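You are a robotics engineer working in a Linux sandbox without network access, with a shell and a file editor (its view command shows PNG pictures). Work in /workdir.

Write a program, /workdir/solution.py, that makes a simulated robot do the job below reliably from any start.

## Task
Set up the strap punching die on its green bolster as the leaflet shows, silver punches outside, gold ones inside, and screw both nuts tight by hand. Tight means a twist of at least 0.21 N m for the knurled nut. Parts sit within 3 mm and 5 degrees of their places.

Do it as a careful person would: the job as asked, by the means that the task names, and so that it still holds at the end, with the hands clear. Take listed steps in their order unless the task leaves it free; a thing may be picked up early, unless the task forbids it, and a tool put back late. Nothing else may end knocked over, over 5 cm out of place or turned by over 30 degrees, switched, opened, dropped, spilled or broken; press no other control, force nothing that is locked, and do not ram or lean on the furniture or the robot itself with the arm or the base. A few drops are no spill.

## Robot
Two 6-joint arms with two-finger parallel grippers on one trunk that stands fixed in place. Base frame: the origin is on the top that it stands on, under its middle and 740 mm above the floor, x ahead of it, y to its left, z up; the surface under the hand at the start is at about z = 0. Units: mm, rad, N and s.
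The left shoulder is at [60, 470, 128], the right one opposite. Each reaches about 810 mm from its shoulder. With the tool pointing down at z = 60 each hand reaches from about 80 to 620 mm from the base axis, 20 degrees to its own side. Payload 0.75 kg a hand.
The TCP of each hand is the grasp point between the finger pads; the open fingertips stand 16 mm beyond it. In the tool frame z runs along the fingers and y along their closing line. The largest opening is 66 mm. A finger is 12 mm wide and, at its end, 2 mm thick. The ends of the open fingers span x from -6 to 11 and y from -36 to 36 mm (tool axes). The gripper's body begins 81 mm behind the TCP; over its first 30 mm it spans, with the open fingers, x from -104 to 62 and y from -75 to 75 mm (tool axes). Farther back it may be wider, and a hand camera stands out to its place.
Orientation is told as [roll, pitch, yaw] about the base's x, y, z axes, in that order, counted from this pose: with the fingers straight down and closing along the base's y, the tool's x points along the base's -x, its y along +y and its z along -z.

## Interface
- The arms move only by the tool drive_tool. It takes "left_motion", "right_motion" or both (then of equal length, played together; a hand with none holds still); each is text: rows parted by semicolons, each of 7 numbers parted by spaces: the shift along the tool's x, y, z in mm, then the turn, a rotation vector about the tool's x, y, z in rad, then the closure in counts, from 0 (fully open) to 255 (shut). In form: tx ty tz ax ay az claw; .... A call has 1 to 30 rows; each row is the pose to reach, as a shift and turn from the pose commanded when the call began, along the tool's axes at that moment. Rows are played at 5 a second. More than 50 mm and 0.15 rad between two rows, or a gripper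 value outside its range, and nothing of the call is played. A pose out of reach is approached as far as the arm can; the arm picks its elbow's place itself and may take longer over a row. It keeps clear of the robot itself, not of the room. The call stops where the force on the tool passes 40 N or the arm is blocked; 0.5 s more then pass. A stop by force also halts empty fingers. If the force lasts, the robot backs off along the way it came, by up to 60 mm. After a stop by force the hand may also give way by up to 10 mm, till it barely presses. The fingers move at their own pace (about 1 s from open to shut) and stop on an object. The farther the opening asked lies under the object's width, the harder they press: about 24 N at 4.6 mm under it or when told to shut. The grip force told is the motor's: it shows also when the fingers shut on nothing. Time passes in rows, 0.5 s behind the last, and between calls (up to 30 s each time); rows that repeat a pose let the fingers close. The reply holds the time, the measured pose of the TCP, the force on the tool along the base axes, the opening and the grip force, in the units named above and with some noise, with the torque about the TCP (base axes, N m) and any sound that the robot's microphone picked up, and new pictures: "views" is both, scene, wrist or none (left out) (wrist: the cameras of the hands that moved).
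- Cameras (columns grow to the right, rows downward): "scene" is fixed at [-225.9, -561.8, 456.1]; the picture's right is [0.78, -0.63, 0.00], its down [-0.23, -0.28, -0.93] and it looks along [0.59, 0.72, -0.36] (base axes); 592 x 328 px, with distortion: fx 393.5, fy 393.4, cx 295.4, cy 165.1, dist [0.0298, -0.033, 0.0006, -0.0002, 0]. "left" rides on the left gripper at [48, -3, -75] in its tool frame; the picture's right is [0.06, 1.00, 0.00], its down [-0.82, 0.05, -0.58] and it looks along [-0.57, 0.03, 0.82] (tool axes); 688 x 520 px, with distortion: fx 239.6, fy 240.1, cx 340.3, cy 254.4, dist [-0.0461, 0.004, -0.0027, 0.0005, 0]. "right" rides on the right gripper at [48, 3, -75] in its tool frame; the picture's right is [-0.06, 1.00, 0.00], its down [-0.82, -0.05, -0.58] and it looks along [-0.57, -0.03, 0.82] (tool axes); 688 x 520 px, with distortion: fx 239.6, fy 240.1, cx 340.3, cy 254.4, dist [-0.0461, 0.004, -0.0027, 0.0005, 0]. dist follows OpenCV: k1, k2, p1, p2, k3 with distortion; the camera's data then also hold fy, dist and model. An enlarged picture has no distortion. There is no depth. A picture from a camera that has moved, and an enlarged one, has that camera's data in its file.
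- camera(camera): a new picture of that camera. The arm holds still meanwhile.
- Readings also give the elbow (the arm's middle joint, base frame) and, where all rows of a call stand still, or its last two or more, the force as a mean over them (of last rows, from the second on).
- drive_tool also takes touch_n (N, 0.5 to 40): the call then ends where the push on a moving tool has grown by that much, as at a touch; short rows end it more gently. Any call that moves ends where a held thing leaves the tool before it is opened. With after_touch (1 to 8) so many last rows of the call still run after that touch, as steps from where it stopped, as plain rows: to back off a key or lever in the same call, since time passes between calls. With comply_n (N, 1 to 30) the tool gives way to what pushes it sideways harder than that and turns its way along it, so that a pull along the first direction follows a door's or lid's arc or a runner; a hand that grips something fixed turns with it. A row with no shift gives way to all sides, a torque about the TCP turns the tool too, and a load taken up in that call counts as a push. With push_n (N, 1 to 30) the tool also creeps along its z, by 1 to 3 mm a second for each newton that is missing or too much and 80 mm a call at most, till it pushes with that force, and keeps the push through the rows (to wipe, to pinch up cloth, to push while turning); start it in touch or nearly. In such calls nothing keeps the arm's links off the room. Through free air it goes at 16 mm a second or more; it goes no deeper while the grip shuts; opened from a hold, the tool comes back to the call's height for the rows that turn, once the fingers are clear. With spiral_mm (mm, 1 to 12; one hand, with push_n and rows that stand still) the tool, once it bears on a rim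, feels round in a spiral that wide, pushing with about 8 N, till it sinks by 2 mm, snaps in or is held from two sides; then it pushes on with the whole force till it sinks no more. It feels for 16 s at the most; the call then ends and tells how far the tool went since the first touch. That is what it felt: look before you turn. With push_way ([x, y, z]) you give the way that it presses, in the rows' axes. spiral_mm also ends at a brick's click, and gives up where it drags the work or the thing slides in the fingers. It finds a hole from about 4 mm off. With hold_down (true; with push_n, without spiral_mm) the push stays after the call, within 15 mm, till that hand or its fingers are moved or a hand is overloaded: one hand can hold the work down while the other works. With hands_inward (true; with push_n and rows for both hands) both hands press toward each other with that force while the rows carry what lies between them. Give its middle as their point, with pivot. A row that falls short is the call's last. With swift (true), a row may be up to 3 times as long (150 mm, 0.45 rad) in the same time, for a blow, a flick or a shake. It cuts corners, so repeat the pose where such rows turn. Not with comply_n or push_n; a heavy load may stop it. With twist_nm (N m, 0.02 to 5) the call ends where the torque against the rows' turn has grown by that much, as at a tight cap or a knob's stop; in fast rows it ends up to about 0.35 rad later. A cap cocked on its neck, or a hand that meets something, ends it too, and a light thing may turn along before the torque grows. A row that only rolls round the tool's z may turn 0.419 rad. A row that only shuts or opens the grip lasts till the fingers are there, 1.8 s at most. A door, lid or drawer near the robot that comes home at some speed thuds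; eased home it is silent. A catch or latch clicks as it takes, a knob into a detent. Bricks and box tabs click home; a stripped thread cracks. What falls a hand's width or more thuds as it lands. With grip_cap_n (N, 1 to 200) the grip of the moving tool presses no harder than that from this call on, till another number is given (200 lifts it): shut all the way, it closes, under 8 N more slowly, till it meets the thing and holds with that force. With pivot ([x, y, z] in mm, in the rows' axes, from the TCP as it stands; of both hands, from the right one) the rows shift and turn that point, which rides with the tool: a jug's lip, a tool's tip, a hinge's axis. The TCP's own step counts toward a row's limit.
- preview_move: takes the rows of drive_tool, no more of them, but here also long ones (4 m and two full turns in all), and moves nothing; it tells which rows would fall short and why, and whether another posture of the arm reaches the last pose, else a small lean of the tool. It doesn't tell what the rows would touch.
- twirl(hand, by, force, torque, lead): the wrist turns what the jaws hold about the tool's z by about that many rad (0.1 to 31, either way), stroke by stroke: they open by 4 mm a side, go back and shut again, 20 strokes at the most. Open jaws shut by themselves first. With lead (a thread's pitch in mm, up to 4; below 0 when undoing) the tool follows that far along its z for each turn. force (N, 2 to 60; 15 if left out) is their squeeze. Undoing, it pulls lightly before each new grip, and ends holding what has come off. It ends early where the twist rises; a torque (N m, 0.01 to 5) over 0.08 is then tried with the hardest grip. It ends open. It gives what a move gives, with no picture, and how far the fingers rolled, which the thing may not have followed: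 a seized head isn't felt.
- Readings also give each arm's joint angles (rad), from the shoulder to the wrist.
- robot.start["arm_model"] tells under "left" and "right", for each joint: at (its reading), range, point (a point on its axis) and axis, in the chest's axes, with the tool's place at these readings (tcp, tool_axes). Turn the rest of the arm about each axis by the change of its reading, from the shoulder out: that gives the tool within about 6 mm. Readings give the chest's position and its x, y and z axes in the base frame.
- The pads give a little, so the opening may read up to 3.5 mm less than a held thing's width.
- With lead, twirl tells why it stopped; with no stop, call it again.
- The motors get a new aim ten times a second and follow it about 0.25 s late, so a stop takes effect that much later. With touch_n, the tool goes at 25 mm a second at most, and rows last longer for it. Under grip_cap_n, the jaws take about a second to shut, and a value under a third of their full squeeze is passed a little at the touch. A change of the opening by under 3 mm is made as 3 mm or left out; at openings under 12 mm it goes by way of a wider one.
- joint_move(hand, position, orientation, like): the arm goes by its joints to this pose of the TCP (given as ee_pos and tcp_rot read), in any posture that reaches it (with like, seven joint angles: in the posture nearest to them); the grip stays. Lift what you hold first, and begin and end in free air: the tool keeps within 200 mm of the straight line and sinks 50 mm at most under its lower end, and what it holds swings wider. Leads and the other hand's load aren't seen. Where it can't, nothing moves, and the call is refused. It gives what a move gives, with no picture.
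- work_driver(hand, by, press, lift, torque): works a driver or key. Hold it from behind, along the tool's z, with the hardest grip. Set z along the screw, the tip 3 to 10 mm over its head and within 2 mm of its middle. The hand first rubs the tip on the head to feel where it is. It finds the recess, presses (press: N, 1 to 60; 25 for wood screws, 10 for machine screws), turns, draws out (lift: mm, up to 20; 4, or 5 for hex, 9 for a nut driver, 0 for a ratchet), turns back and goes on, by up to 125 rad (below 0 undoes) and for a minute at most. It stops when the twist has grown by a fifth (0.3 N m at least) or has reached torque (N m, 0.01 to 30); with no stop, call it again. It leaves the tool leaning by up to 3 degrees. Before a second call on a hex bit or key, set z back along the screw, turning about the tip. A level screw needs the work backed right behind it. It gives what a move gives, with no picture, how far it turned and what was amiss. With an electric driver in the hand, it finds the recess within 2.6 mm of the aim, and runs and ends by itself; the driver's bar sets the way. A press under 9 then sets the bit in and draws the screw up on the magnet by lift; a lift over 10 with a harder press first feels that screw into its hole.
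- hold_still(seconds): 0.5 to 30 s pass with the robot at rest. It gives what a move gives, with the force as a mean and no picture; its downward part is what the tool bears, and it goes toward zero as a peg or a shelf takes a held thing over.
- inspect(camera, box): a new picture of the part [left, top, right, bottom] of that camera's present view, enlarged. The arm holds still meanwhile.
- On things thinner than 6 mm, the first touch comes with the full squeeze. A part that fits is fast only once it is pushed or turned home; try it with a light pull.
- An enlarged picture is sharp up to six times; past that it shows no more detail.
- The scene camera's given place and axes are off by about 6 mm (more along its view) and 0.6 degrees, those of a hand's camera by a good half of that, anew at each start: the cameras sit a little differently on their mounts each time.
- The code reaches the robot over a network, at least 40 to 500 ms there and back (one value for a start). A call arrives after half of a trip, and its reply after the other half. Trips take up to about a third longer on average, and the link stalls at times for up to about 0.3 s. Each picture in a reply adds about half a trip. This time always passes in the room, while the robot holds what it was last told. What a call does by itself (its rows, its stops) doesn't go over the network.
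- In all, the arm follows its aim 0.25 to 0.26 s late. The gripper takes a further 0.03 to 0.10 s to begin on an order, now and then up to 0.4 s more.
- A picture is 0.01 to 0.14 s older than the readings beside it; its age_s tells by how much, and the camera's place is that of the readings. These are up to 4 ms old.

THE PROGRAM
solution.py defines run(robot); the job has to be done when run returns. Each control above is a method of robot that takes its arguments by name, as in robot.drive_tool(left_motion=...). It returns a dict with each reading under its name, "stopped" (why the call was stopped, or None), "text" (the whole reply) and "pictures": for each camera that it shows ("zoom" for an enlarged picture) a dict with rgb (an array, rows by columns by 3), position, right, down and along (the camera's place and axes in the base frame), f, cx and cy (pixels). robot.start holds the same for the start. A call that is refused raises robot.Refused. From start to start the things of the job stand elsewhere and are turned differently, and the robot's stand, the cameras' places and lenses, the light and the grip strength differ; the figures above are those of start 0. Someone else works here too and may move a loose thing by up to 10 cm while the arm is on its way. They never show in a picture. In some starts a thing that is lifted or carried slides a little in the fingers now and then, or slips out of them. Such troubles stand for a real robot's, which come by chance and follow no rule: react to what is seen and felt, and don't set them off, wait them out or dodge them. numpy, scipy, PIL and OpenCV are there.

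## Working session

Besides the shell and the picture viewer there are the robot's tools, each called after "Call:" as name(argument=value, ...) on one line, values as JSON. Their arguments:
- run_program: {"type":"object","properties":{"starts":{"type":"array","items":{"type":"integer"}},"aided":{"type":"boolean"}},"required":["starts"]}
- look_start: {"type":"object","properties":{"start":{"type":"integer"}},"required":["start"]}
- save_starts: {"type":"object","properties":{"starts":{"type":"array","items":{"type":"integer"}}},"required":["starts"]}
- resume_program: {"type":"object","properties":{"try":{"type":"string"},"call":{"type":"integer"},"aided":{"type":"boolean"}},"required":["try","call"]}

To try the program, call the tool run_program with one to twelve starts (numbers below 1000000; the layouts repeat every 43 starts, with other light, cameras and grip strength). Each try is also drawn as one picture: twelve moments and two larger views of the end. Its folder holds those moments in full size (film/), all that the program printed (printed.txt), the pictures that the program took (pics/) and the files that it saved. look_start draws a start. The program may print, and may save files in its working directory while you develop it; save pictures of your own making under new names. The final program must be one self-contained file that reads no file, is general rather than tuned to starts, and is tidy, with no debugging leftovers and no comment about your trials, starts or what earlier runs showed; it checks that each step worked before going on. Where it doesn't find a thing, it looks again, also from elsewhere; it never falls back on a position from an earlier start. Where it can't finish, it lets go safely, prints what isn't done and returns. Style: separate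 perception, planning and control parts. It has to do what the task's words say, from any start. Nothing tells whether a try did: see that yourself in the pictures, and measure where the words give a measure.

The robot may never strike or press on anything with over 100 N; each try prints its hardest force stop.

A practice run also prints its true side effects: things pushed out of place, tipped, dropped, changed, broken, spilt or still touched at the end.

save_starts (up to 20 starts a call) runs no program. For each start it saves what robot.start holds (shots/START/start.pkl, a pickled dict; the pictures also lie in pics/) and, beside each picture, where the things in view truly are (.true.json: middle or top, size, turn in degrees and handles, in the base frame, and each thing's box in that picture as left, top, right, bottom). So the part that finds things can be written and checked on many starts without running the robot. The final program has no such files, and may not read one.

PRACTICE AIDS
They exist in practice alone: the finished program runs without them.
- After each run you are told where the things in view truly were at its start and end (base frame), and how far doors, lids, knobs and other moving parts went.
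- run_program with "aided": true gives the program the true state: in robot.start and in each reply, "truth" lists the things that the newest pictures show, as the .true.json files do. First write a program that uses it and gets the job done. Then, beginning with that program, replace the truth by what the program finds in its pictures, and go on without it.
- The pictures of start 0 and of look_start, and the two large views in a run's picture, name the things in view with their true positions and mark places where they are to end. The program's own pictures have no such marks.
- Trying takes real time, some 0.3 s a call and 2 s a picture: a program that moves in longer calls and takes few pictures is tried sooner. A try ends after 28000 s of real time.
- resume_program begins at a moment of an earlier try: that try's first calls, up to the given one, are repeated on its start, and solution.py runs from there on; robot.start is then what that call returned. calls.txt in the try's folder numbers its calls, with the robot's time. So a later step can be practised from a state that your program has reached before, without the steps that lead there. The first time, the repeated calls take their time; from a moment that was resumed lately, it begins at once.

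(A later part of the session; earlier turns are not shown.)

```bash
cd /workdir && ls && wc -l src/*.py dev/*.py && cat src/h_job.py
```

```text
dev
keep
pics
runs
shots
solution.py
src
start0
   139 src/a_geometry.py
   124 src/b_models.py
   307 src/c_vision.py
   203 src/d_colour.py
   106 src/e_calibration.py
   286 src/f_planning.py
   197 src/g_control.py
   474 src/h_job.py
    21 dev/an1.py
    46 dev/an2.py
    40 dev/an3.py
    21 dev/b1.py
    36 dev/ba1.py
    31 dev/ba2.py
    26 dev/ba3.py
    31 dev/ba4.py
     6 dev/build.py
    60 dev/cal.py
    11 dev/dims.py
    42 dev/dv.py
    18 dev/e1.py
    44 dev/e2.py
    24 dev/e3.py
    14 dev/e4.py
    28 dev/e5.py
     4 dev/ed.py
    39 dev/explib.py
    12 dev/f1.py
    51 dev/f2.py
    25 dev/f3.py
    47 dev/harness.py
    21 dev/kin.py
    17 dev/lay.py
    12 dev/mont.py
     8 dev/rep.py
    23 dev/sag.py
     9 dev/sh.py
    13 dev/st1.py
    21 dev/sum.py
    15 dev/t1.py
    11 dev/t2.py
     6 dev/t3.py
    14 dev/t4.py
    28 dev/t5.py
    37 dev/top.py
    16 dev/u1.py
    16 dev/u2.py
    23 dev/u3.py
    26 dev/x1.py
  2829 total
# ======================================================================================
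# The job
# ======================================================================================


@dataclass(eq=False)
class Seat:
    """Where a part belongs in the frame of a base, and the height at which it begins to go in or on."""
    kind: Kind
    base: Thing
    x: float
    y: float
    z: float
    entry: float
    slack: float
    drop: float = 0.0
    part: Thing = None

    def frame(self, base_pose=None):
        return (self.base.pose if base_pose is None else base_pose) @ flat(self.x, self.y, 0, self.z)

    @property
    def station(self):
        return Station(self.frame(), self.entry + HOVER - self.z, self.drop)


HOVER = 9.0
ENLARGED = (PEG, *PUNCHES, BUSH, SPRING)


def die_steps(bolster):
    """The leaflet's steps in their order."""
    def on_pillars(kind, z, slack, drop=0.0):
        return [Seat(kind, bolster, 0, side * PILLAR_Y, z, STUD_TOP, slack, drop) for side in SIDES]

    def in_plate(kind, y):
        return [Seat(kind, bolster, 0, side * y, 30, 50, 0.9) for side in SIDES]

    return [[Seat(PAD, bolster, 0, 0, POCKET_FLOOR, BOLSTER_TOP, 0.6)],
            [Seat(PEG, bolster, x, y, 8, BOLSTER_TOP, 0.7) for x, y in PEG_HOLES],
            on_pillars(BUSH, BOLSTER_TOP, 1.6, 14),
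            [Seat(PLATE, bolster, 0, 0, 38, STUD_TOP, 1.4)],
            in_plate(GOLD_PUNCH, INNER_Y),
            in_plate(SILVER_PUNCH, OUTER_Y),
            on_pillars(SPRING, 50, 1.6),
            [Seat(BAR, bolster, 0, 0, 90, STUD_TOP, 1.4)],
            on_pillars(NUT, 100, 0.7)]


def trace(*a, **k):
    pass


class Job:
    SURVEY = ((230, 390, 250, -0.2), (400, 370, 250, 0.2), (350, 150, 250, 0.45), (370, 130, 250, 0),
              (220, 130, 250, -0.05), (160, 170, 240, -0.4))
    MOST_SETBACKS = 10
    STROKE, PITCH, TWIST = 2.8, 1.25, 0.33

    def __init__(self, robot):
        start = robot.start
        kinematics = {hand: Kinematics(start["arm_model"][hand], start["chest position"]) for hand in HANDS}
        self.calibration = Calibration(kinematics)
        self.planner = Planner(kinematics)
        self.arms = {hand: Arm(robot, hand, kinematics[hand], self.calibration) for hand in HANDS}
        self.bolster = Thing(BOLSTER, np.eye(4))
        self.steps = die_steps(self.bolster)
        self.things, self.ruled_out, self.background = [], [], None
        self.arm = self.part = self.hold = self.origin = None
        self.setbacks = 0

    # ---- what is where ---------------------------------------------------------------

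    @property
    def seats(self):
        return [seat for step in self.steps for seat in step]

    def loose(self, kind):
        return [thing for thing in self.things if thing.kind is kind and all(thing is not seat.part for seat in self.seats)]

    def others(self, part):
        return [thing for thing in self.things if thing is not part]

    def heights(self, without=None):
        return HeightMap(self.background, self.others(without)) if self.things else None

    def park(self, arm):
        arm.set_opening(FULL_OPENING)
        arm.travel(pose(tool_rotation(0), (260, 440 * SIDES[HANDS.index(arm.hand)], 260)), self.heights())

    def use(self, hand):
        if self.arm and self.arm.hand != hand:
            self.park(self.arm)
        self.arm = self.arms[hand]
        return self.arm

    def look_from(self, hand, tool):
        self.use(hand).travel(tool, self.heights())
        return self.arm.look()

    def look_around(self, hand):
        side = SIDES[HANDS.index(hand)]
        return [self.look_from(hand, pose(tool_rotation(0, lean), (x, y * side, z))) for x, y, z, lean in self.SURVEY]

    def calibrate(self):
        for arm in self.arms.values():
            arm.anchor()
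            self.park(arm)
        views = []
        for hand, arm in self.arms.items():
            own = self.look_around(hand)
            self.calibration.add_fingers(own)
            arm.tint = table_tint([self.calibration.correct(view) for view in own])
            for view in own:
                view.tint = arm.tint
            views += own
        if not calibrate_on_bolster(self.calibration, views):
            raise Setback("the bolster was not found")
        for hand in HANDS[::-1]:
            views += [self.look_from(hand, tool) for tool in self.planner.bolster_viewpoints(hand, self.calibration.bolster)]
        calibrate_on_bolster(self.calibration, views)
        self.bolster.pose = self.calibration.bolster
        return views

    def take_stock(self, views):
        fixed = [self.bolster] + [seat.part for seat in self.seats if seat.part]
        wanted = [seat.kind for seat in self.seats if not seat.part]
        fixtures = fixture_heights(views, [arm.kinematics.shoulder for arm in self.arms.values()])
        self.things = fixed + take_inventory(views, wanted, fixed, self.ruled_out,
                                             lambda points: fixtures[HeightMap.cells(points)] < 20)
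        self.background = np.maximum(fixtures, clutter_heights(views, self.things))
        trace("survey", views=views)

    # ---- taking and carrying ---------------------------------------------------------

    def source(self, part, heights):
        return Station(part.pose, max(35, heights.top_under(part) + 10 - part.position[2]))

    def plan(self, part, seat):
        heights = self.heights(part)
        stops = [] if part.kind.has_shank else self.planner.free_spots(part.kind, heights)
        return self.planner.route(part.kind, self.source(part, heights), seat.station, heights, stops)

    def sight(self, part, shift, least):
        """Corrects a loose part's place from a new picture; gives its pose at the height that the hand has to go by."""
        view = self.arm.look()
        fit = fit_thing(view, part, level_spread(part.kind, shift, shift / 100, 1.2), self.things)
        trace("pick", view=view, things=[Thing(part.kind, fit.pose)], others=self.things, support=fit.support, moved=fit.pose[:3, 3] - part.position)
        if fit.support < least:
            self.ruled_out.append(part)
            raise Setback(f"the {part.kind.name} is not where it was")
        part.pose = shifted(fit.pose, EZ * (part.position[2] - fit.pose[2, 3]))
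        return fit.pose

    def grasp(self, part, stance):
        arm, kind = self.use(stance.hand), part.kind
        grip = inv(part.pose) @ stance.tool
        arm.set_opening(FULL_OPENING)
        arm.travel(shifted(stance.tool, EZ * 70), self.heights())
        self.sight(part, 4, 0.5)
        arm.set_opening(stance.opening)
        arm.glide(shifted(part.pose @ grip, EZ * 30))
        arm.settle()
        tool = self.sight(part, 1.5, 0.4) @ grip
        arm.glide(tool, 12)
        trace("down", miss=arm.tool[:3, 3] - tool[:3, 3])
        seen = self.sight(part, 1.5, 0.35)
        arm.move_fingers(0)
        trace("grip", opening=arm.opening, miss=arm.tool[:3, 3] - tool[:3, 3])
        self.part, self.origin, self.hold = part, part.pose, inv(arm.tool) @ seen
        self.hold[1, 3] = 0
        if not self.holding():
            raise Setback(f"the fingers did not close on the {kind.name}")
        return tool

    def holding(self):
        return self.part is not None and abs(self.arm.opening - grip_width(self.part.kind) + 1.2) < 3

    def check_hold(self):
        """Finds how the part sits in the hand now; returns a whole picture of that moment."""
        kind, view = self.part.kind, self.arm.look()
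        if not self.holding():
            raise Setback(f"the {kind.name} has slipped out of the fingers")
        close = self.arm.look(view.box_round(apply(view.tool @ self.hold, (0, 0, kind.body.top / 2)))) if kind in ENLARGED else view
        fit = fit_in_hand(close, kind, self.hold, self.others(self.part))
        hold = inv(close.tool) @ fit.pose
        trace("hand", view=close, things=[Thing(kind, fit.pose)], support=fit.support, sought=fit.sought, hold=None,
              change=to_six(pose(position=-PADS) @ hold @ inv(self.hold) @ pose(position=PADS)) * [1, 1, 1, 57, 57, 57])
        if fit.support > 0.4:
            self.hold = hold
        self.part.pose = view.tool @ self.hold
        return view

    def pick_up(self, part, stance):
        rise = self.source(part, self.heights(part)).rise
        tool = self.grasp(part, stance)
        self.arm.glide(shifted(tool, EZ * rise), 10)
        self.check_hold()

    def carry_over(self, station, height):
        """Carries the part to above a station, in a stance that suits the way it sits in the hand."""
        kind, heights = self.part.kind, self.heights(self.part)
        stances = (self.planner.stance(self.arm.hand, kind, replace(station, drop=station.drop + extra), self.hold, heights, False)
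                   for extra in (0, 2, 4, 7))
        stance = next(filter(None, stances), None)
        if stance is None or kind is NUT and station.pose[2, 3] > 0 and stance.tool[2, 2] > -np.cos(0.08):
            raise Setback(f"the {kind.name} sits too askew in the hand")
        self.arm.travel(shifted(stance.tool, EZ * height), heights, thing_points(Thing(kind, self.hold), 8.0))
        return stance

    def tool_for(self, frame, stance):
        """The tool's pose that brings the held part to a pose, as near to the stance as the part's symmetry allows."""
        planned = stance.tool[:3, :3] @ self.hold[:3, :3]
        spin = wrap(np.arctan2(planned[1, 0] - planned[0, 1], planned[0, 0] + planned[1, 1]) - yaw_of(frame))
        spin = spin if self.part.kind.is_round else np.pi * round(spin / np.pi)
        return frame @ flat(0, 0, spin) @ inv(self.hold)

    def has_swung(self, stance):
        return norm(to_six(inv(stance.hold) @ self.hold) / (8, 8, 8, 0.1, 0.1, 1)) > 1

    def release(self, opening, rise=45.0):
        self.arm.move_fingers(opening)
        self.part = None
        self.arm.glide(shifted(self.arm.tool, EZ * rise), 15)

    def leave_here(self, opening):
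        lying = self.arm.tool @ self.hold
        self.part.pose = flat(*lying[:2, 3], yaw_of(lying))
        self.release(opening)

    def set_down(self, station):
        for _ in range(3):
            stance = self.carry_over(station, 20)
            self.check_hold()
            if not self.has_swung(stance):
                break
        self.arm.glide(shifted(self.tool_for(station.pose, stance), EZ * (stance.drop - 3)), 6)
        self.leave_here(stance.opening)

    def drag(self, part, leg):
        tool = self.grasp(part, leg.take)
        self.arm.glide(shifted(tool, leg.leave.tool[:3, 3] - leg.take.tool[:3, 3] + EZ), 6)
        self.leave_here(leg.leave.opening)

    # ---- fitting parts ---------------------------------------------------------------

    def seat_in_view(self, view, seat):
        """The seat's pose as this view has it."""
        fit = fit_thing(view, seat.base, spread_of(1, 1, 0.8, 0.003, 0.003, 0.004), self.things)
        frame = seat.frame(fit.pose)
        shown = [Thing(seat.base.kind, fit.pose)]
        if seat.base is self.bolster and seat.kind in PUNCHES:
            plate = fit_thing(view, Thing(PLATE, fit.pose @ flat(0, 0, 0, 38)), spread_of(0.7, 0.7, yaw=0.006),
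                              [thing for thing in self.things if thing.kind is not PLATE])
            frame = seat.frame(plate.pose @ flat(0, 0, 0, -38))
            shown.append(Thing(PLATE, plate.pose))
        trace("seat", view=view, things=shown, others=self.things, support=fit.support, off=frame[:3, 3] - seat.frame()[:3, 3])
        return frame

    def line_up(self, seat, stance):
        """Hovers until the part, lowered by the shoulder alone, would meet its seat's entry; gives the seat's pose."""
        arm, kind = self.arm, seat.kind
        for attempt in range(8):
            frame = self.seat_in_view(self.check_hold(), seat)
            if self.has_swung(stance):
                return None
            entry = shifted(frame, EZ * (seat.entry - seat.z))
            goal = self.tool_for(entry, stance)
            landing = arm.kinematics.forward(arm.raised(arm.angles, entry[2, 3] - self.part.position[2]))
            miss = to_six(inv(goal @ self.hold) @ landing @ self.hold)
            error = norm(miss[:2]) + (0 if kind.is_round else abs(miss[5]) * kind.body.half_y * 0.7)
            trace("line", error=error, miss=miss * [1, 1, 1, 57, 57, 57], dq=(arm.aim - arm.angles) * 1000)
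            if error < seat.slack * (1 + 0.1 * attempt) and norm(miss[3:5]) < 0.03 or attempt == 7:
                return frame
            arm.learn(0.4)
            arm.steady(arm.raised(arm.kinematics.inverse(goal), HOVER))

    def depth(self, seat):
        """How far the whole of the part has got past its seat's entry; minus infinity if it is askew or beside it."""
        offset = inv(self.seat_in_view(self.check_hold(), seat)) @ self.part.pose
        reach = 0 if seat.kind.is_round else 0.85 * seat.kind.body.half_y
        ends = apply(offset, [(0, reach, 0), (0, -reach, 0)])
        trace("depth", at=offset[:3, 3], tilt=np.degrees(tilt_of(offset)))
        if tilt_of(offset) > 0.11 or norm(offset[:2, 3]) > 3.5:
            return -np.inf
        return seat.entry - seat.z - ends[:, 2].max()

    def enter(self, seat):
        """Starts the held part into its seat; gives the stance and the seat's pose."""
        arm, stance = self.arm, None
        for _ in range(6):
            if stance is None or self.has_swung(stance):
                stance = self.carry_over(seat.station, seat.station.rise + 3)
                arm.steady(arm.raised(arm.kinematics.inverse(shifted(stance.tool, EZ * (seat.entry - seat.z))), HOVER))
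                arm.learn()
                arm.steady()
            frame = self.line_up(seat, stance)
            if frame is None:
                continue
            hover = arm.aim
            for extra in (HOVER + 7, 6):
                arm.dip(extra)
                depth = self.depth(seat)
                trace("dip", depth=depth, force=arm.reading[arm.hand + "_force"])
                if depth > 2.5:
                    return stance, frame
                if depth == -np.inf:
                    break
            arm.follow([(arm.aim + hover) / 2, hover])
            arm.steady()
        raise Setback(f"the {seat.kind.name} would not go into place")

    def insert(self, seat):
        arm, part = self.arm, self.part
        stance, frame = self.enter(seat)
        if seat.kind is NUT:
            self.screw_down(seat)
        else:
            tool = self.tool_for(shifted(frame, EZ * (stance.drop - 3)), stance)
            arm.glide(tool, 8)
            trace("home", miss=arm.tool[:3, 3] - tool[:3, 3], force=arm.reading[arm.hand + "_force"])
        part.pose = seat.frame()
        self.release(stance.opening, max(45, seat.entry - seat.z))
        if seat.kind is NUT:
            arm.anchor()
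        arm.move_fingers(FULL_OPENING)
        self.check_seat(seat, part)

    def check_seat(self, seat, part):
        """Takes the part for seated if it shows there; if it has stuck on the way in, it counts as loose again."""
        kind, view = part.kind, self.arm.look()
        frame = self.seat_in_view(view, seat)
        if kind in ENLARGED:
            view = self.arm.look(view.box_round(apply(frame, (0, 0, kind.body.top))))
        fit = fit_over_seat(view, kind, frame, seat.entry - seat.z, self.others(part))
        offset = inv(frame) @ fit.pose
        trace("check", view=view, things=[Thing(kind, fit.pose)], others=self.things, support=fit.support,
              off=to_six(offset) * [1, 1, 1, 57, 57, 57])
        if fit.support < 0.45:
            raise Setback(f"the {kind.name} does not show in its place")
        proud = apply(offset, kind.body.outline(0)[0])[:, 2].max()
        if proud < 3 and norm(offset[:2, 3]) < 3 and tilt_of(offset) < 0.09:
            seat.part = part
        else:
            part.pose = seat.frame() @ offset
            self.note(f"the {kind.name} is not home yet")

    def regrip_nut(self, seat):
        """Opens, turns back, centres the hand on the nut and grips it again; gives the nut's height over its seat."""
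        arm, nut = self.arm, self.part
        arm.move_fingers(grip_width(NUT) + 12)
        arm.roll_to(-self.STROKE)
        view = arm.look()
        frame = self.seat_in_view(view, seat)
        guess = Thing(NUT, shifted(frame, EZ * (nut.position[2] - frame[2, 3] - 1)))
        fit = fit_thing(view, guess, spread_of(0.4, 0.4, 2, 0.01, 0.01), self.others(nut))
        trace("nut", view=view, things=[Thing(NUT, fit.pose)], support=fit.support, at=fit.pose[:3, 3] - frame[:3, 3])
        if fit.support < 0.45:
            self.part = None
            raise Setback("the knurled nut has not stayed on its stud")
        nut.pose, self.hold = fit.pose, hold_on(NUT)
        spin = yaw_of(arm.kinematics.forward(arm.aim) @ self.hold)
        goal = flat(*nut.position[:2], spin, nut.position[2]) @ inv(self.hold)
        for _ in range(3):
            miss = (goal - arm.tool)[:3, 3]
            trace("miss", miss=miss)
            if norm(miss * (1, 1, 0.6)) < 1.3:
                break
            arm.steady(arm.kinematics.inverse(goal))
            arm.learn(0.4)
        arm.move_fingers(0)
        return nut.position[2] - frame[2, 3]

    def tighten(self):
        """Turns on in small steps until the wrist holds the full twist; gives the twist."""
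        for _ in range(14):
            self.arm.roll_to(self.arm.aim[5] + 0.015)
            trace("twist", twist=self.arm.twist, lag=(self.arm.aim[5] - self.arm.angles[5]) * 1000, roll=self.arm.angles[5] * 1000, at=self.arm.tool[:3, 3], w=self.arm.opening)
            if self.arm.twist >= self.TWIST:
                break
        return self.arm.twist

    def screw_down(self, seat):
        """Runs the nut down stroke by stroke, the first one backward to square it on the thread."""
        arm, gap = self.arm, seat.entry - seat.z
        arm.roll_to(-self.STROKE)
        for _ in range(18):
            stopped = arm.roll_to(self.STROKE, 0.4 if gap > 4 else 0.19, twist_nm=0.2)
            trace("stroke", stopped=stopped, roll=arm.angles[5], at=arm.tool[:3, 3], twist=arm.twist)
            gap = self.regrip_nut(seat)
            if stopped and gap < 3.5 and self.tighten() >= self.TWIST:
                return
            if not stopped:
                arm.dip(self.PITCH)
        raise Setback("the knurled nut would not come tight")

    # ---- the course of the work ------------------------------------------------------

    def advance(self, step):
        """Brings one of a step's parts one leg nearer to its seat."""
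        seats = [seat for seat in step if seat.part is None]
        parts = self.loose(step[0].kind)
        if not parts:
            raise Setback(f"no {step[0].kind.name} was found")
        legs = {(part, seat): self.plan(part, seat) for part in parts for seat in seats}
        pairs = min((list(zip(parts, order)) for order in itertools.permutations(seats)),
                    key=lambda pairs: sum(min(legs[pair].cost, 1e3) for pair in pairs))
        part, seat = min(pairs, key=lambda pair: legs[pair].cost)
        leg = legs[part, seat]
        trace("plan", kind=part.kind.name, y=seat.y, cost=leg.cost, to=leg.end and leg.end.pose[:3, 3], drag=leg.dragged,
              how=leg.take and (leg.take.hand, int(np.degrees(np.arcsin(-leg.take.hold[0, 2])))))
        if leg.take is None:
            raise Setback(f"the {part.kind.name} cannot be reached")
        if leg.dragged:
            return self.drag(part, leg)
        self.pick_up(part, leg.take)
        if np.allclose(leg.end.pose, seat.frame()):
            self.insert(seat)
        else:
            self.set_down(leg.end)

    def put_back(self):
        """Returns the held part to where it was taken from."""
        kind = self.part.kind
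        if kind.has_shank:
            stand, = self.loose(STAND)
            x, y, z = apply(inv(stand.pose), self.origin[:3, 3])
            x, y = min(STAND_HOLES, key=lambda hole: np.hypot(hole[0] - x, hole[1] - y))
            self.insert(Seat(kind, stand, x, y, depth_in_stand(kind), STAND_TOP, 1.0))
        else:
            self.set_down(Station(self.origin, 35))

    def recover(self):
        """Frees the hand; what it does not hold any more is looked for anew."""
        arm = self.arm
        if self.holding():
            arm.glide(shifted(arm.tool, EZ * self.source(self.part, self.heights(self.part)).rise), 10)
            arm.anchor()
            self.check_hold()
            self.put_back()
        else:
            self.release(min(arm.opening + 8, FULL_OPENING), np.clip(190 - arm.tool[2, 3], 1, 70))
            arm.anchor()
            arm.set_opening(FULL_OPENING)
            self.take_stock([view for hand in sorted(HANDS, key=lambda hand: hand != arm.hand) for view in self.look_around(hand)])

    def note(self, trouble):
        print(f"Setback: {trouble}")
        trace("setback", what=str(trouble))
        self.setbacks += 1

    def assemble(self):
        troubled = False
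        for step in self.steps:
            while any(seat.part is None for seat in step):
                if self.setbacks > self.MOST_SETBACKS:
                    raise Setback("too many setbacks")
                try:
                    if troubled:
                        self.recover()
                    troubled = False
                    self.advance(step)
                except Setback as setback:
                    self.note(setback)
                    troubled = True
        self.park(self.arm)

    def run(self):
        self.take_stock(self.calibrate())
        self.assemble()


def run(robot):
    Job(robot).run()
```

```bash
cd /workdir && cat src/g_control.py && cat src/f_planning.py
```

```text
# ======================================================================================
# Control
# ======================================================================================


class Setback(Exception):
    """A step did not work out as planned."""


def eased(count):
    share = np.arange(1, count + 1) / count
    return share * share * (3 - 2 * share)


def between(start, end, share):
    step = to_six(inv(start) @ end)
    return start @ to_pose(step * share)


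class Arm:
    """Moves one hand to true poses, making up for the joints' offsets, sag and friction."""

    SAG = np.array([0, 40, 28, 45, 28, 0]) * 1e-6
    FRICTION = np.array([2.0, 11, 8, 3.5, 4, 4.7]) * 1e-3
    SHAKE = np.array([8.0, 26, 26, 16, 16, 16]) * 1e-3
    SHOULDER = np.eye(6)[1]

    def __init__(self, robot, hand, kinematics, calibration):
        self.robot, self.hand, self.kinematics, self.calibration = robot, hand, kinematics, calibration
        self.reading = dict(robot.start)
        self.claw = 0
        self.tint = np.ones(3)
        self.bias = np.zeros(6)
        self.command = self.aim = None

    def call(self, name, **arguments):
        try:
            reply = getattr(self.robot, name)(**arguments)
        except self.robot.Refused as refusal:
            raise Setback(f"the {self.hand} arm refused: {refusal}") from None
        self.reading.update(reply)
        return reply

    @property
    def read_tool(self):
        rotation = Rotation.from_euler("xyz", self.reading[f"{self.hand}_tcp_rot"]).as_matrix() @ TOOL_DOWN
        return pose(rotation, self.reading[f"{self.hand}_ee_pos"])

    @property
    def angles(self):
        return self.kinematics.inverse(self.read_tool) + self.calibration.offsets(self.hand)

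    @property
    def tool(self):
        return self.kinematics.forward(self.angles)

    @property
    def opening(self):
        return self.reading[f"{self.hand}_grip_width"]

    @property
    def twist(self):
        """The torque that the hand exerts about its own axis, clockwise as seen from the wrist."""
        return -float(self.read_tool[:3, 2] @ self.reading[f"{self.hand}_wrist_torque"])

    def look(self, box=None):
        if box is None:
            picture = self.call("camera", camera=self.hand)["pictures"][self.hand]
        else:
            picture = self.call("inspect", camera=self.hand, box=[int(edge) for edge in box])["pictures"]["zoom"]
        view = View(picture, self.hand, self.kinematics.inverse(self.read_tool), self.read_tool, self.opening)
        view.tint = self.tint
        return self.calibration.correct(view)

    def order_for(self, angles):
        """The pose to command so that the joints, but for friction, come to rest at these true angles."""
        lever = self.kinematics.jacobian(angles, self.kinematics.forward(angles)[:3, 3])[2]
        told = angles - self.calibration.offsets(self.hand) + self.SAG * lever + self.bias
        return self.kinematics.forward(self.kinematics.limited(told))

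    def anchor(self):
        """Makes the commanded pose known again; the hand must be in free air."""
        aim = self.angles
        order = self.order_for(aim)
        self.call("joint_move", hand=self.hand, position=order[:3, 3].tolist(),
                  orientation=Rotation.from_matrix(order[:3, :3] @ TOOL_DOWN).as_euler("xyz").tolist(),
                  like=list(self.reading[f"{self.hand}_joint angles"]))
        self.aim, self.command = aim, order

    def lose_track(self):
        """After a stop the robot takes the measured pose for the commanded one."""
        self.aim, self.command = self.angles, self.read_tool

    def rows(self, orders):
        steps = (to_six(inv(self.command) @ order) for order in orders)
        return ";".join(" ".join(f"{value:.5f}" for value in step) + f" {self.claw}" for step in steps)

    def play(self, orders, **options):
        for start in range(0, len(orders), 20):
            batch = orders[start:start + 20]
            reply = self.call("drive_tool", **{f"{self.hand}_motion": self.rows(batch)}, views="none", **options)
            self.command = batch[-1]
            if reply["stopped"] or "out of reach" in reply["text"] or norm((self.read_tool - self.command)[:3, 3]) > 50:
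                self.lose_track()
                raise Setback(f"the {self.hand} arm did not arrive: {reply['stopped'] or 'it fell short'}")

    def follow(self, path):
        """Moves through true joint angles, each joint led by its friction the way it is going."""
        steps = np.diff([self.aim, *path], axis=0)
        lead, orders = np.zeros(6), []
        for angles, step in zip(path, steps):
            lead = np.clip(lead + 3 * step, -self.FRICTION, self.FRICTION)
            orders.append(self.order_for(angles + lead))
        self.aim = path[-1]
        self.play(orders)

    def line(self, start, end, speed):
        """Joint angles along a straight line, at most so many mm a row apart."""
        step = to_six(inv(start) @ end)
        count = int(np.ceil(1.5 * max(norm(step[:3]) / speed, norm(step[3:]) / 0.1, 1)))
        return [self.kinematics.inverse(between(start, end, share)) for share in eased(count)]

    def sweep(self, start, end):
        """Joint angles on the direct way between two postures."""
        tools = [self.kinematics.forward(start + share * (end - start)) for share in np.linspace(0, 1, 9)]
        steps = np.array([to_six(inv(a) @ b) for a, b in zip(tools, tools[1:])])
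        count = int(np.ceil(12 * max(norm(steps[:, :3], axis=1).max() / 38, norm(steps[:, 3:], axis=1).max() / 0.12, 0.1)))
        return [start + share * (end - start) for share in eased(count)]

    def within_reach(self, tool):
        """The pose, drawn in toward the shoulder as far as is needed."""
        wrist = self.kinematics.wrist(tool)
        excess = norm(wrist[:2]) - np.sqrt(max(MAX_REACH ** 2 - wrist[2] ** 2, 1e4))
        return shifted(tool, -max(excess, 0) * unit(wrist * (1, 1, 0)))

    def glide(self, tool, speed=20.0):
        self.follow(self.line(self.kinematics.forward(self.aim), self.within_reach(tool), speed))

    def travel(self, goal, heights=None, load=None):
        """Up, across at the lowest height that is clear for the hand and the points of its load, and down."""
        start, goal = self.kinematics.forward(self.aim), self.within_reach(goal)
        hull = np.vstack([gripper_points(FULL_OPENING)] + ([] if load is None else [load]))
        lowest = max(start[2, 3], goal[2, 3])
        for level in np.arange(lowest, max(lowest + 1, 330), 12):
            ends = [self.within_reach(shifted(tool, EZ * (level - tool[2, 3]))) for tool in (start, goal)]
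            across = self.sweep(*(self.kinematics.inverse(end) for end in ends))
            if heights is None or all(heights.lets_pass(apply(self.kinematics.forward(angles), hull) - 12 * EZ)
                                      for angles in across):
                break
        up, down = (self.line(a, b, 30) if norm(a[:3, 3] - b[:3, 3]) > 0.5 else []
                    for a, b in ((start, ends[0]), (ends[1], goal)))
        self.follow(up + across + down)

    def steady(self, angles=None, size=1.0):
        """Eases the joints out of their friction with a dying wiggle, and learns from where they come to rest."""
        self.aim = self.aim if angles is None else angles
        shares = np.linspace(1, 0.12, 13) * (-1.0) ** np.arange(13)
        self.play([self.order_for(self.aim + share * size * self.SHAKE) for share in np.r_[0.5, -shares, 0]])

    def learn(self, gain=0.6):
        self.bias = np.clip(self.bias + gain * (self.aim - self.angles), -0.03, 0.03)

    def settle(self, tolerance=1.5):
        for _ in range(3):
            self.steady()
            miss = self.kinematics.forward(self.aim)[:3, 3] - self.tool[:3, 3]
            self.learn()
            if norm(miss * (1, 1, 0.5)) < tolerance:
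                break

    def raised(self, angles, height):
        """The posture with the shoulder alone turned, so that the tool comes up by about this much."""
        lever = self.kinematics.jacobian(angles, self.kinematics.forward(angles)[:3, 3])[2, 1]
        return angles + self.SHOULDER * height / lever

    def dip(self, depth):
        """Lowers the tool by the shoulder alone, which leaves the other joints where they have settled."""
        self.follow([self.raised(self.aim, -depth * share) for share in np.linspace(0.2, 1, 5)])

    def roll_to(self, angle, step=0.4, **options):
        """Turns the wrist's last joint alone; tells why it was stopped, if it was."""
        change = angle - self.aim[5]
        steps = np.linspace(0, change, min(int(abs(change) / step) + 2, 31))[1:]
        rows = ";".join(f"0 0 0 0 0 {each:.4f} {self.claw}" for each in steps)
        reply = self.call("drive_tool", **{f"{self.hand}_motion": rows}, views="none", **options)
        self.command = self.command @ flat(0, 0, change)
        self.aim = np.r_[self.aim[:5], angle]
        if reply["stopped"]:
            self.lose_track()
        return reply["stopped"]

    def set_opening(self, width):
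        self.claw = int(np.clip(round(255 * (1 - width / FULL_OPENING)), 0, 255))

    def move_fingers(self, width):
        self.set_opening(width)
        self.play([self.command] * 3)
# ======================================================================================
# Planning
# ======================================================================================

MAX_REACH = 598.0
FULL_OPENING = 66.0
LEANS = np.radians([0, 12, -12, 24, -24, 36, -36, 46, -46])
SPINS = np.radians(np.arange(-180, 180, 15))


def face_points(x_range, y_range, z, spacing):
    xs, ys = (np.linspace(*span, int(abs(span[1] - span[0]) / spacing) + 2) for span in (x_range, y_range))
    return np.stack(np.meshgrid(xs, ys, [z]), -1).reshape(-1, 3)


@functools.lru_cache(maxsize=None)
def surface_points(prism, spacing):
    """Points on a prism's two ends and its flank."""
    plan = face_points((prism.x - prism.half_x, prism.x + prism.half_x),
                       (prism.y - prism.half_y, prism.y + prism.half_y), 0, spacing)
    ends = plan[prism.plan_distance(plan) < 0.3]
    heights = np.linspace(prism.bottom, prism.top, int((prism.top - prism.bottom) / spacing) + 2)
    return np.vstack([ends + EZ * prism.bottom, ends + EZ * prism.top, *(prism.outline(z)[0] for z in heights)])


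def thing_points(thing, spacing):
    return apply(thing.pose, np.vstack([surface_points(solid, spacing) for solid in thing.kind.solids]))


@functools.lru_cache(maxsize=None)
def gripper_points(opening):
    """Points on the gripper's hull in the tool's frame."""
    levels, back, front, thickness = (-70, -44, -20, 4, 16), (-29, -29, -17, -6, -1.5), (29, 29, 17, 12, 9), (30, 30, 19, 8, 2)
    points = []
    for z in (16, 12, 8, 4, -1, -7, -13, -20, -28, -36, -44, -56):
        x_range = np.interp(z, levels, back), np.interp(z, levels, front)
        for side in SIDES:
            y_range = side * opening / 2, side * (opening / 2 + np.interp(z, levels, thickness))
            points.append(face_points(x_range, y_range, z, 5 if z > -20 else 8))
    for x_range, y_range, z in (((-32, 24), (-75, 75), -70), ((38, 64), (-14, 14), -70), ((20, 64), (-25, 25), -88),
                                ((-115, -30), (-26, 26), -96), ((-45, 45), (-45, 45), -130),
                                ((-45, 45), (-45, 45), -200)):
        points.append(face_points(x_range, y_range, z, 8))
    return np.vstack(points)


class HeightMap:
    """How high things stand over the table, also widened by several margins."""

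    CELL, ORIGIN, SHAPE = 2.0, np.array([-160.0, -700.0]), (470, 700)
    MARGINS = (0, 2, 5, 10, 18)

    def __init__(self, background, things):
        self.heights = background.copy()
        for thing in things:
            points = thing_points(thing, 1.4)
            np.maximum.at(self.heights, self.cells(points), points[:, 2])
        self.widened = [self.widen(self.heights, margin) for margin in self.MARGINS]

    @classmethod
    def widen(cls, values, margin):
        size = 2 * int(np.ceil(margin / cls.CELL)) + 1
        return cv2.dilate(values, cv2.getStructuringElement(cv2.MORPH_ELLIPSE, (size, size)))

    @classmethod
    def grid(cls):
        end = cls.ORIGIN + cls.CELL * np.array(cls.SHAPE)
        return table_grid((cls.ORIGIN[0], end[0]), (cls.ORIGIN[1], end[1]), 0, cls.CELL)

    @classmethod
    def cells(cls, points):
        index = np.rint((points[..., :2] - cls.ORIGIN) / cls.CELL).astype(int)
        return np.clip(index[..., 0], 0, cls.SHAPE[0] - 1), np.clip(index[..., 1], 0, cls.SHAPE[1] - 1)

    def clearance(self, points):
        """The widest margin that the points keep, or -1 where they touch something."""
        cells, kept = self.cells(points), -1
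        for margin, heights in zip(self.MARGINS, self.widened):
            if np.any(points[:, 2] < heights[cells]):
                break
            kept = margin
        return kept

    def lets_pass(self, points):
        """Whether the points are above all loose things and keep as wide a berth of the rest as height can give."""
        return points[:, 2].min() > 50 and self.clearance(points) >= self.clearance(points + 250 * EZ)

    def top_under(self, thing):
        return float(self.heights[self.cells(thing_points(thing, 4.0))].max())

    def gripper_clearance(self, tool, opening):
        hull = gripper_points(round(opening))
        points = apply(tool, hull)
        points[:, 2] -= np.interp(hull[:, 2], (-60, 0), (6, 0))
        return self.clearance(points)


def fixture_heights(views, shoulders):
    """Heights of the robot itself and of the leaflets, which rise like roofs from their front edges."""
    grid = HeightMap.grid()
    paper = ((colour_plan(views, "white", grid)[0] > 0.45) & (grid[..., 0] > 420)).astype(np.uint8)
    paper = cv2.morphologyEx(paper, cv2.MORPH_CLOSE, np.ones((25, 25)))
    paper = cv2.dilate(cv2.morphologyEx(paper, cv2.MORPH_OPEN, np.ones((25, 85))), np.ones((3, 15)))
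    behind_edge = np.cumsum(np.cumsum(paper, 0) > 0, 0) * HeightMap.CELL
    heights = np.minimum(2.4 * behind_edge, 280)
    for centre, radius, height in (*((shoulder[:2], 100, 25) for shoulder in shoulders),
                                   *((shoulder[:2], 75, 200) for shoulder in shoulders), ((0, 0), 48, 600)):
        heights[norm(grid[..., :2] - centre, axis=-1) < radius] = height
    return heights.astype(np.float32)


def clutter_heights(views, things):
    """A cautious height for whatever is neither bare table nor one of the things."""
    grid = HeightMap.grid()
    table, seen = colour_plan(views, "table", grid)
    taken = (table < 0.45) | (seen == 0)
    for thing in things:
        body = thing.kind.body
        taken &= body.plan_distance(apply(inv(thing.pose), grid)) > 9 + 0.45 * body.top
    return 40 * cv2.morphologyEx(taken.astype(np.float32), cv2.MORPH_OPEN, np.ones((7, 7)))


@dataclass
class Station:
    """A pose of a thing where a hand takes or leaves it, and how far straight up from there it has to come."""
    pose: np.ndarray
    rise: float
    drop: float = 0.0


@dataclass
class Stance:
    """How a hand stands to a thing at a station; the hold is the thing's pose in the tool's frame."""
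    hand: str
    tool: np.ndarray
    hold: np.ndarray
    opening: float
    drop: float
    cost: float


@dataclass
class Leg:
    """One carry or drag of a thing by one hand."""
    cost: float = np.inf
    take: Stance = None
    leave: Stance = None
    end: Station = None
    dragged: bool = False


def grip_width(kind):
    return 2 * kind.body.half_x


def hold_on(kind, lean=0.0, along=0.0, tips=None):
    """The hold that has the pads on a thing's body, the fingertips a little above the body's lower end."""
    rotation = tool_rotation(np.pi / 2, lean)
    pad = PADS * (0, 1, 1) if kind is NUT else PADS
    lowest = min((rotation @ (corner - pad))[2] for corner in (FINGER_NEAR, FINGER_FAR))
    tips = kind.body.bottom + (tips or {PAD: 5.5, SPRING: 20.0, BAR: 2.5, NUT: 1.5}.get(kind, 3.0))
    return inv(pose(rotation, np.array([0, along, tips - lowest]) - rotation @ pad))


def carrying_holds(kind, leans=LEANS):
    """Holds by a thing's middle, each with its cost."""
    return [(7 * lean ** 2 + 2 * abs(lean) + 0.5 * (lean < 0), hold_on(kind, lean)) for lean in leans]


def dragging_holds(kind):
    """Holds anywhere along a long thing, also by its upper edge alone."""
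    return [(abs(along) / 50 + tips / 4, hold_on(kind, 0, along, tips)) for along in (0, 30, -30, 55, -55, 85, -85)
            for tips in (3, kind.body.top - 4.5) if abs(along) < kind.body.half_y - 8]


class Planner:
    """Chooses hands, grasps and paths."""

    CLEARANCE_COST = {18: 0.0, 10: 0.4, 5: 1.5, 2: 5.0, 0: 14.0}
    RELAY_COST = 4.0

    def __init__(self, kinematics):
        self.kinematics = kinematics

    def strain(self, hand, tool):
        """0 for an easy pose, more toward the arm's limits, infinite beyond them."""
        arm = self.kinematics[hand]
        wrist = arm.wrist(tool)
        if not 190 < norm(wrist) < MAX_REACH or norm(wrist[:2]) < 110:
            return np.inf
        waist, rise, _, forearm, pitch, roll = arm.inverse(tool)
        if (abs(waist) > 2.4 or rise < 0.22 or abs(forearm) > 1.5 or not 0.4 < pitch < arm.pitch_limit - 0.1
                or abs(roll) > arm.roll_limit - 0.2):
            return np.inf
        return 1.5 * ramp(norm(wrist), 565, MAX_REACH) + 0.15 * abs(roll) + 2 * ramp(abs(roll), 2.4, 3.0)

    def stance(self, hand, kind, station, hold, heights, taking, spins=None):
        """The best spin and opening for a hand with a given hold at a station, or None.

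        As a last resort, a finger's sloping back may brush along a neighbour on its way down.
        """
        best = None
        for spin in spins or (SPINS if kind.is_round else (0, np.pi)):
            tool = station.pose @ flat(0, 0, spin) @ inv(hold)
            low = shifted(tool, EZ * station.drop)
            cost = max(self.strain(hand, low), self.strain(hand, shifted(tool, EZ * station.rise)))
            for slack, penalty in ((20, 0.0), (13, 0.6), (8, 2.5), (1, 18.0)) if taking else ((11, 0.0), (7, 1.5)):
                if cost + penalty >= (best.cost if best else np.inf):
                    break
                opening = grip_width(kind) + max(slack, 7)
                clearance = heights.gripper_clearance(low, grip_width(kind) + slack)
                if clearance >= 0:
                    total = cost + penalty + self.CLEARANCE_COST[clearance]
                    if best is None or total < best.cost:
                        best = Stance(hand, tool, hold, opening, station.drop, total)
        return best

    def transfer(self, kind, source, target, heights, holds, spins=None):
        """The cheapest way for one hand to bring a thing from one station to another."""
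        best = Leg()
        for (cost, hold), hand in itertools.product(holds, HANDS):
            leave = cost < best.cost and self.stance(hand, kind, target, hold, heights, False, spins)
            take = leave and cost + leave.cost < best.cost and self.stance(hand, kind, source, hold, heights, True, spins)
            if take and cost + take.cost + leave.cost < best.cost:
                best = Leg(cost + take.cost + leave.cost, take, leave, target)
        return best

    def free_spots(self, kind, heights, count=5):
        """Roomy places on the table between the arms."""
        room = cv2.distanceTransform((heights.heights < 1).astype(np.uint8), cv2.DIST_L2, 5) * HeightMap.CELL
        plan = surface_points(kind.body, 10.0)
        spots = []
        for x, y, yaw in itertools.product(range(110, 480, 15), range(-135, 136, 15),
                                           [0] if kind.is_round else np.radians([0, 45, 90, 135])):
            frame = flat(x, y, yaw)
            space = room[HeightMap.cells(apply(frame, plan))].min()
            farthest = max(norm(arm.shoulder[:2] - (x, y)) for arm in self.kinematics.values())
            if space > 8:
                spots.append((min(space, 45) - 0.6 * max(farthest - 520, 0) - 0.3 * max(170 - x, 0), frame))
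        chosen = []
        for _, frame in sorted(spots, key=lambda spot: -spot[0]):
            if len(chosen) < count and all(norm(frame[:3, 3] - other[:3, 3]) > 35 for other in chosen):
                chosen.append(frame)
        return [Station(frame, 35) for frame in chosen]

    @staticmethod
    def drag_spots(kind, source, heights):
        """Places near a thing that it can slide to in a straight line."""
        points = surface_points(kind.body, 10.0) + EZ
        for x, y in ((20, 0), (-20, 0), (38, 0), (-38, 0), (0, 45), (0, -45), (20, 45), (-20, 45), (20, -45), (-20, -45)):
            way = [source.pose @ flat(x * share, y * share) for share in (0.25, 0.5, 0.75, 1)]
            if all(heights.clearance(apply(frame, points)) >= 2 for frame in way):
                yield Station(way[-1], 35)

    def route(self, kind, source, target, heights, stops):
        """The next leg toward a target: straight there, to one of the stops, or a drag out of a tight corner."""
        last_holds = carrying_holds(kind, LEANS[:1] if kind is NUT else LEANS)
        best = self.transfer(kind, source, target, heights, last_holds)
        detours = [(stop, carrying_holds(kind), None) for stop in stops]
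        if not kind.is_round:
            detours += [(stop, dragging_holds(kind), [spin]) for stop in self.drag_spots(kind, source, heights)
                        for spin in (0, np.pi)]
        for stop, holds, spins in detours:
            if best.cost > self.RELAY_COST + 2:
                onward = self.RELAY_COST + self.transfer(kind, stop, target, heights, last_holds).cost
                leg = self.transfer(kind, source, stop, heights, holds, spins) if onward < best.cost else Leg()
                if leg.cost + onward < best.cost:
                    best = Leg(leg.cost + onward, leg.take, leg.leave, stop, spins is not None)
        return best

    def bolster_viewpoints(self, hand, bolster):
        """Poses from which a hand's camera sees the bolster from close by and from several sides."""
        arm, tools = self.kinematics[hand], []
        toward = unit((bolster[:3, 3] - arm.shoulder) * (1, 1, 0))
        bearing = np.arctan2(toward[1], toward[0])
        for swing, lean, along in ((0, 0.3, 0), (1.6, 0, -50), (-1.6, 0, 40), (0.7, 0.1, 60), (-0.8, 0.2, -40)):
            for back, extra in itertools.product(range(0, 300, 20), (0, 0.2, 0.4)):
                rotation = tool_rotation(bearing + swing * (1 - extra * 2), lean + extra)
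                sight = rotation @ unit(np.array([-0.18, 0, 1]))
                middle = apply(bolster, (0, along, BOLSTER_TOP)) - toward * back * 0.5
                tool = pose(rotation, middle - sight * 235 / -sight[2] - rotation @ (48, 0, -75))
                tool[2, 3] = max(tool[2, 3], 175)
                if np.isfinite(self.strain(hand, tool)) and tool[0, 3] < 420:
                    tools.append(tool)
                    break
        return tools
```

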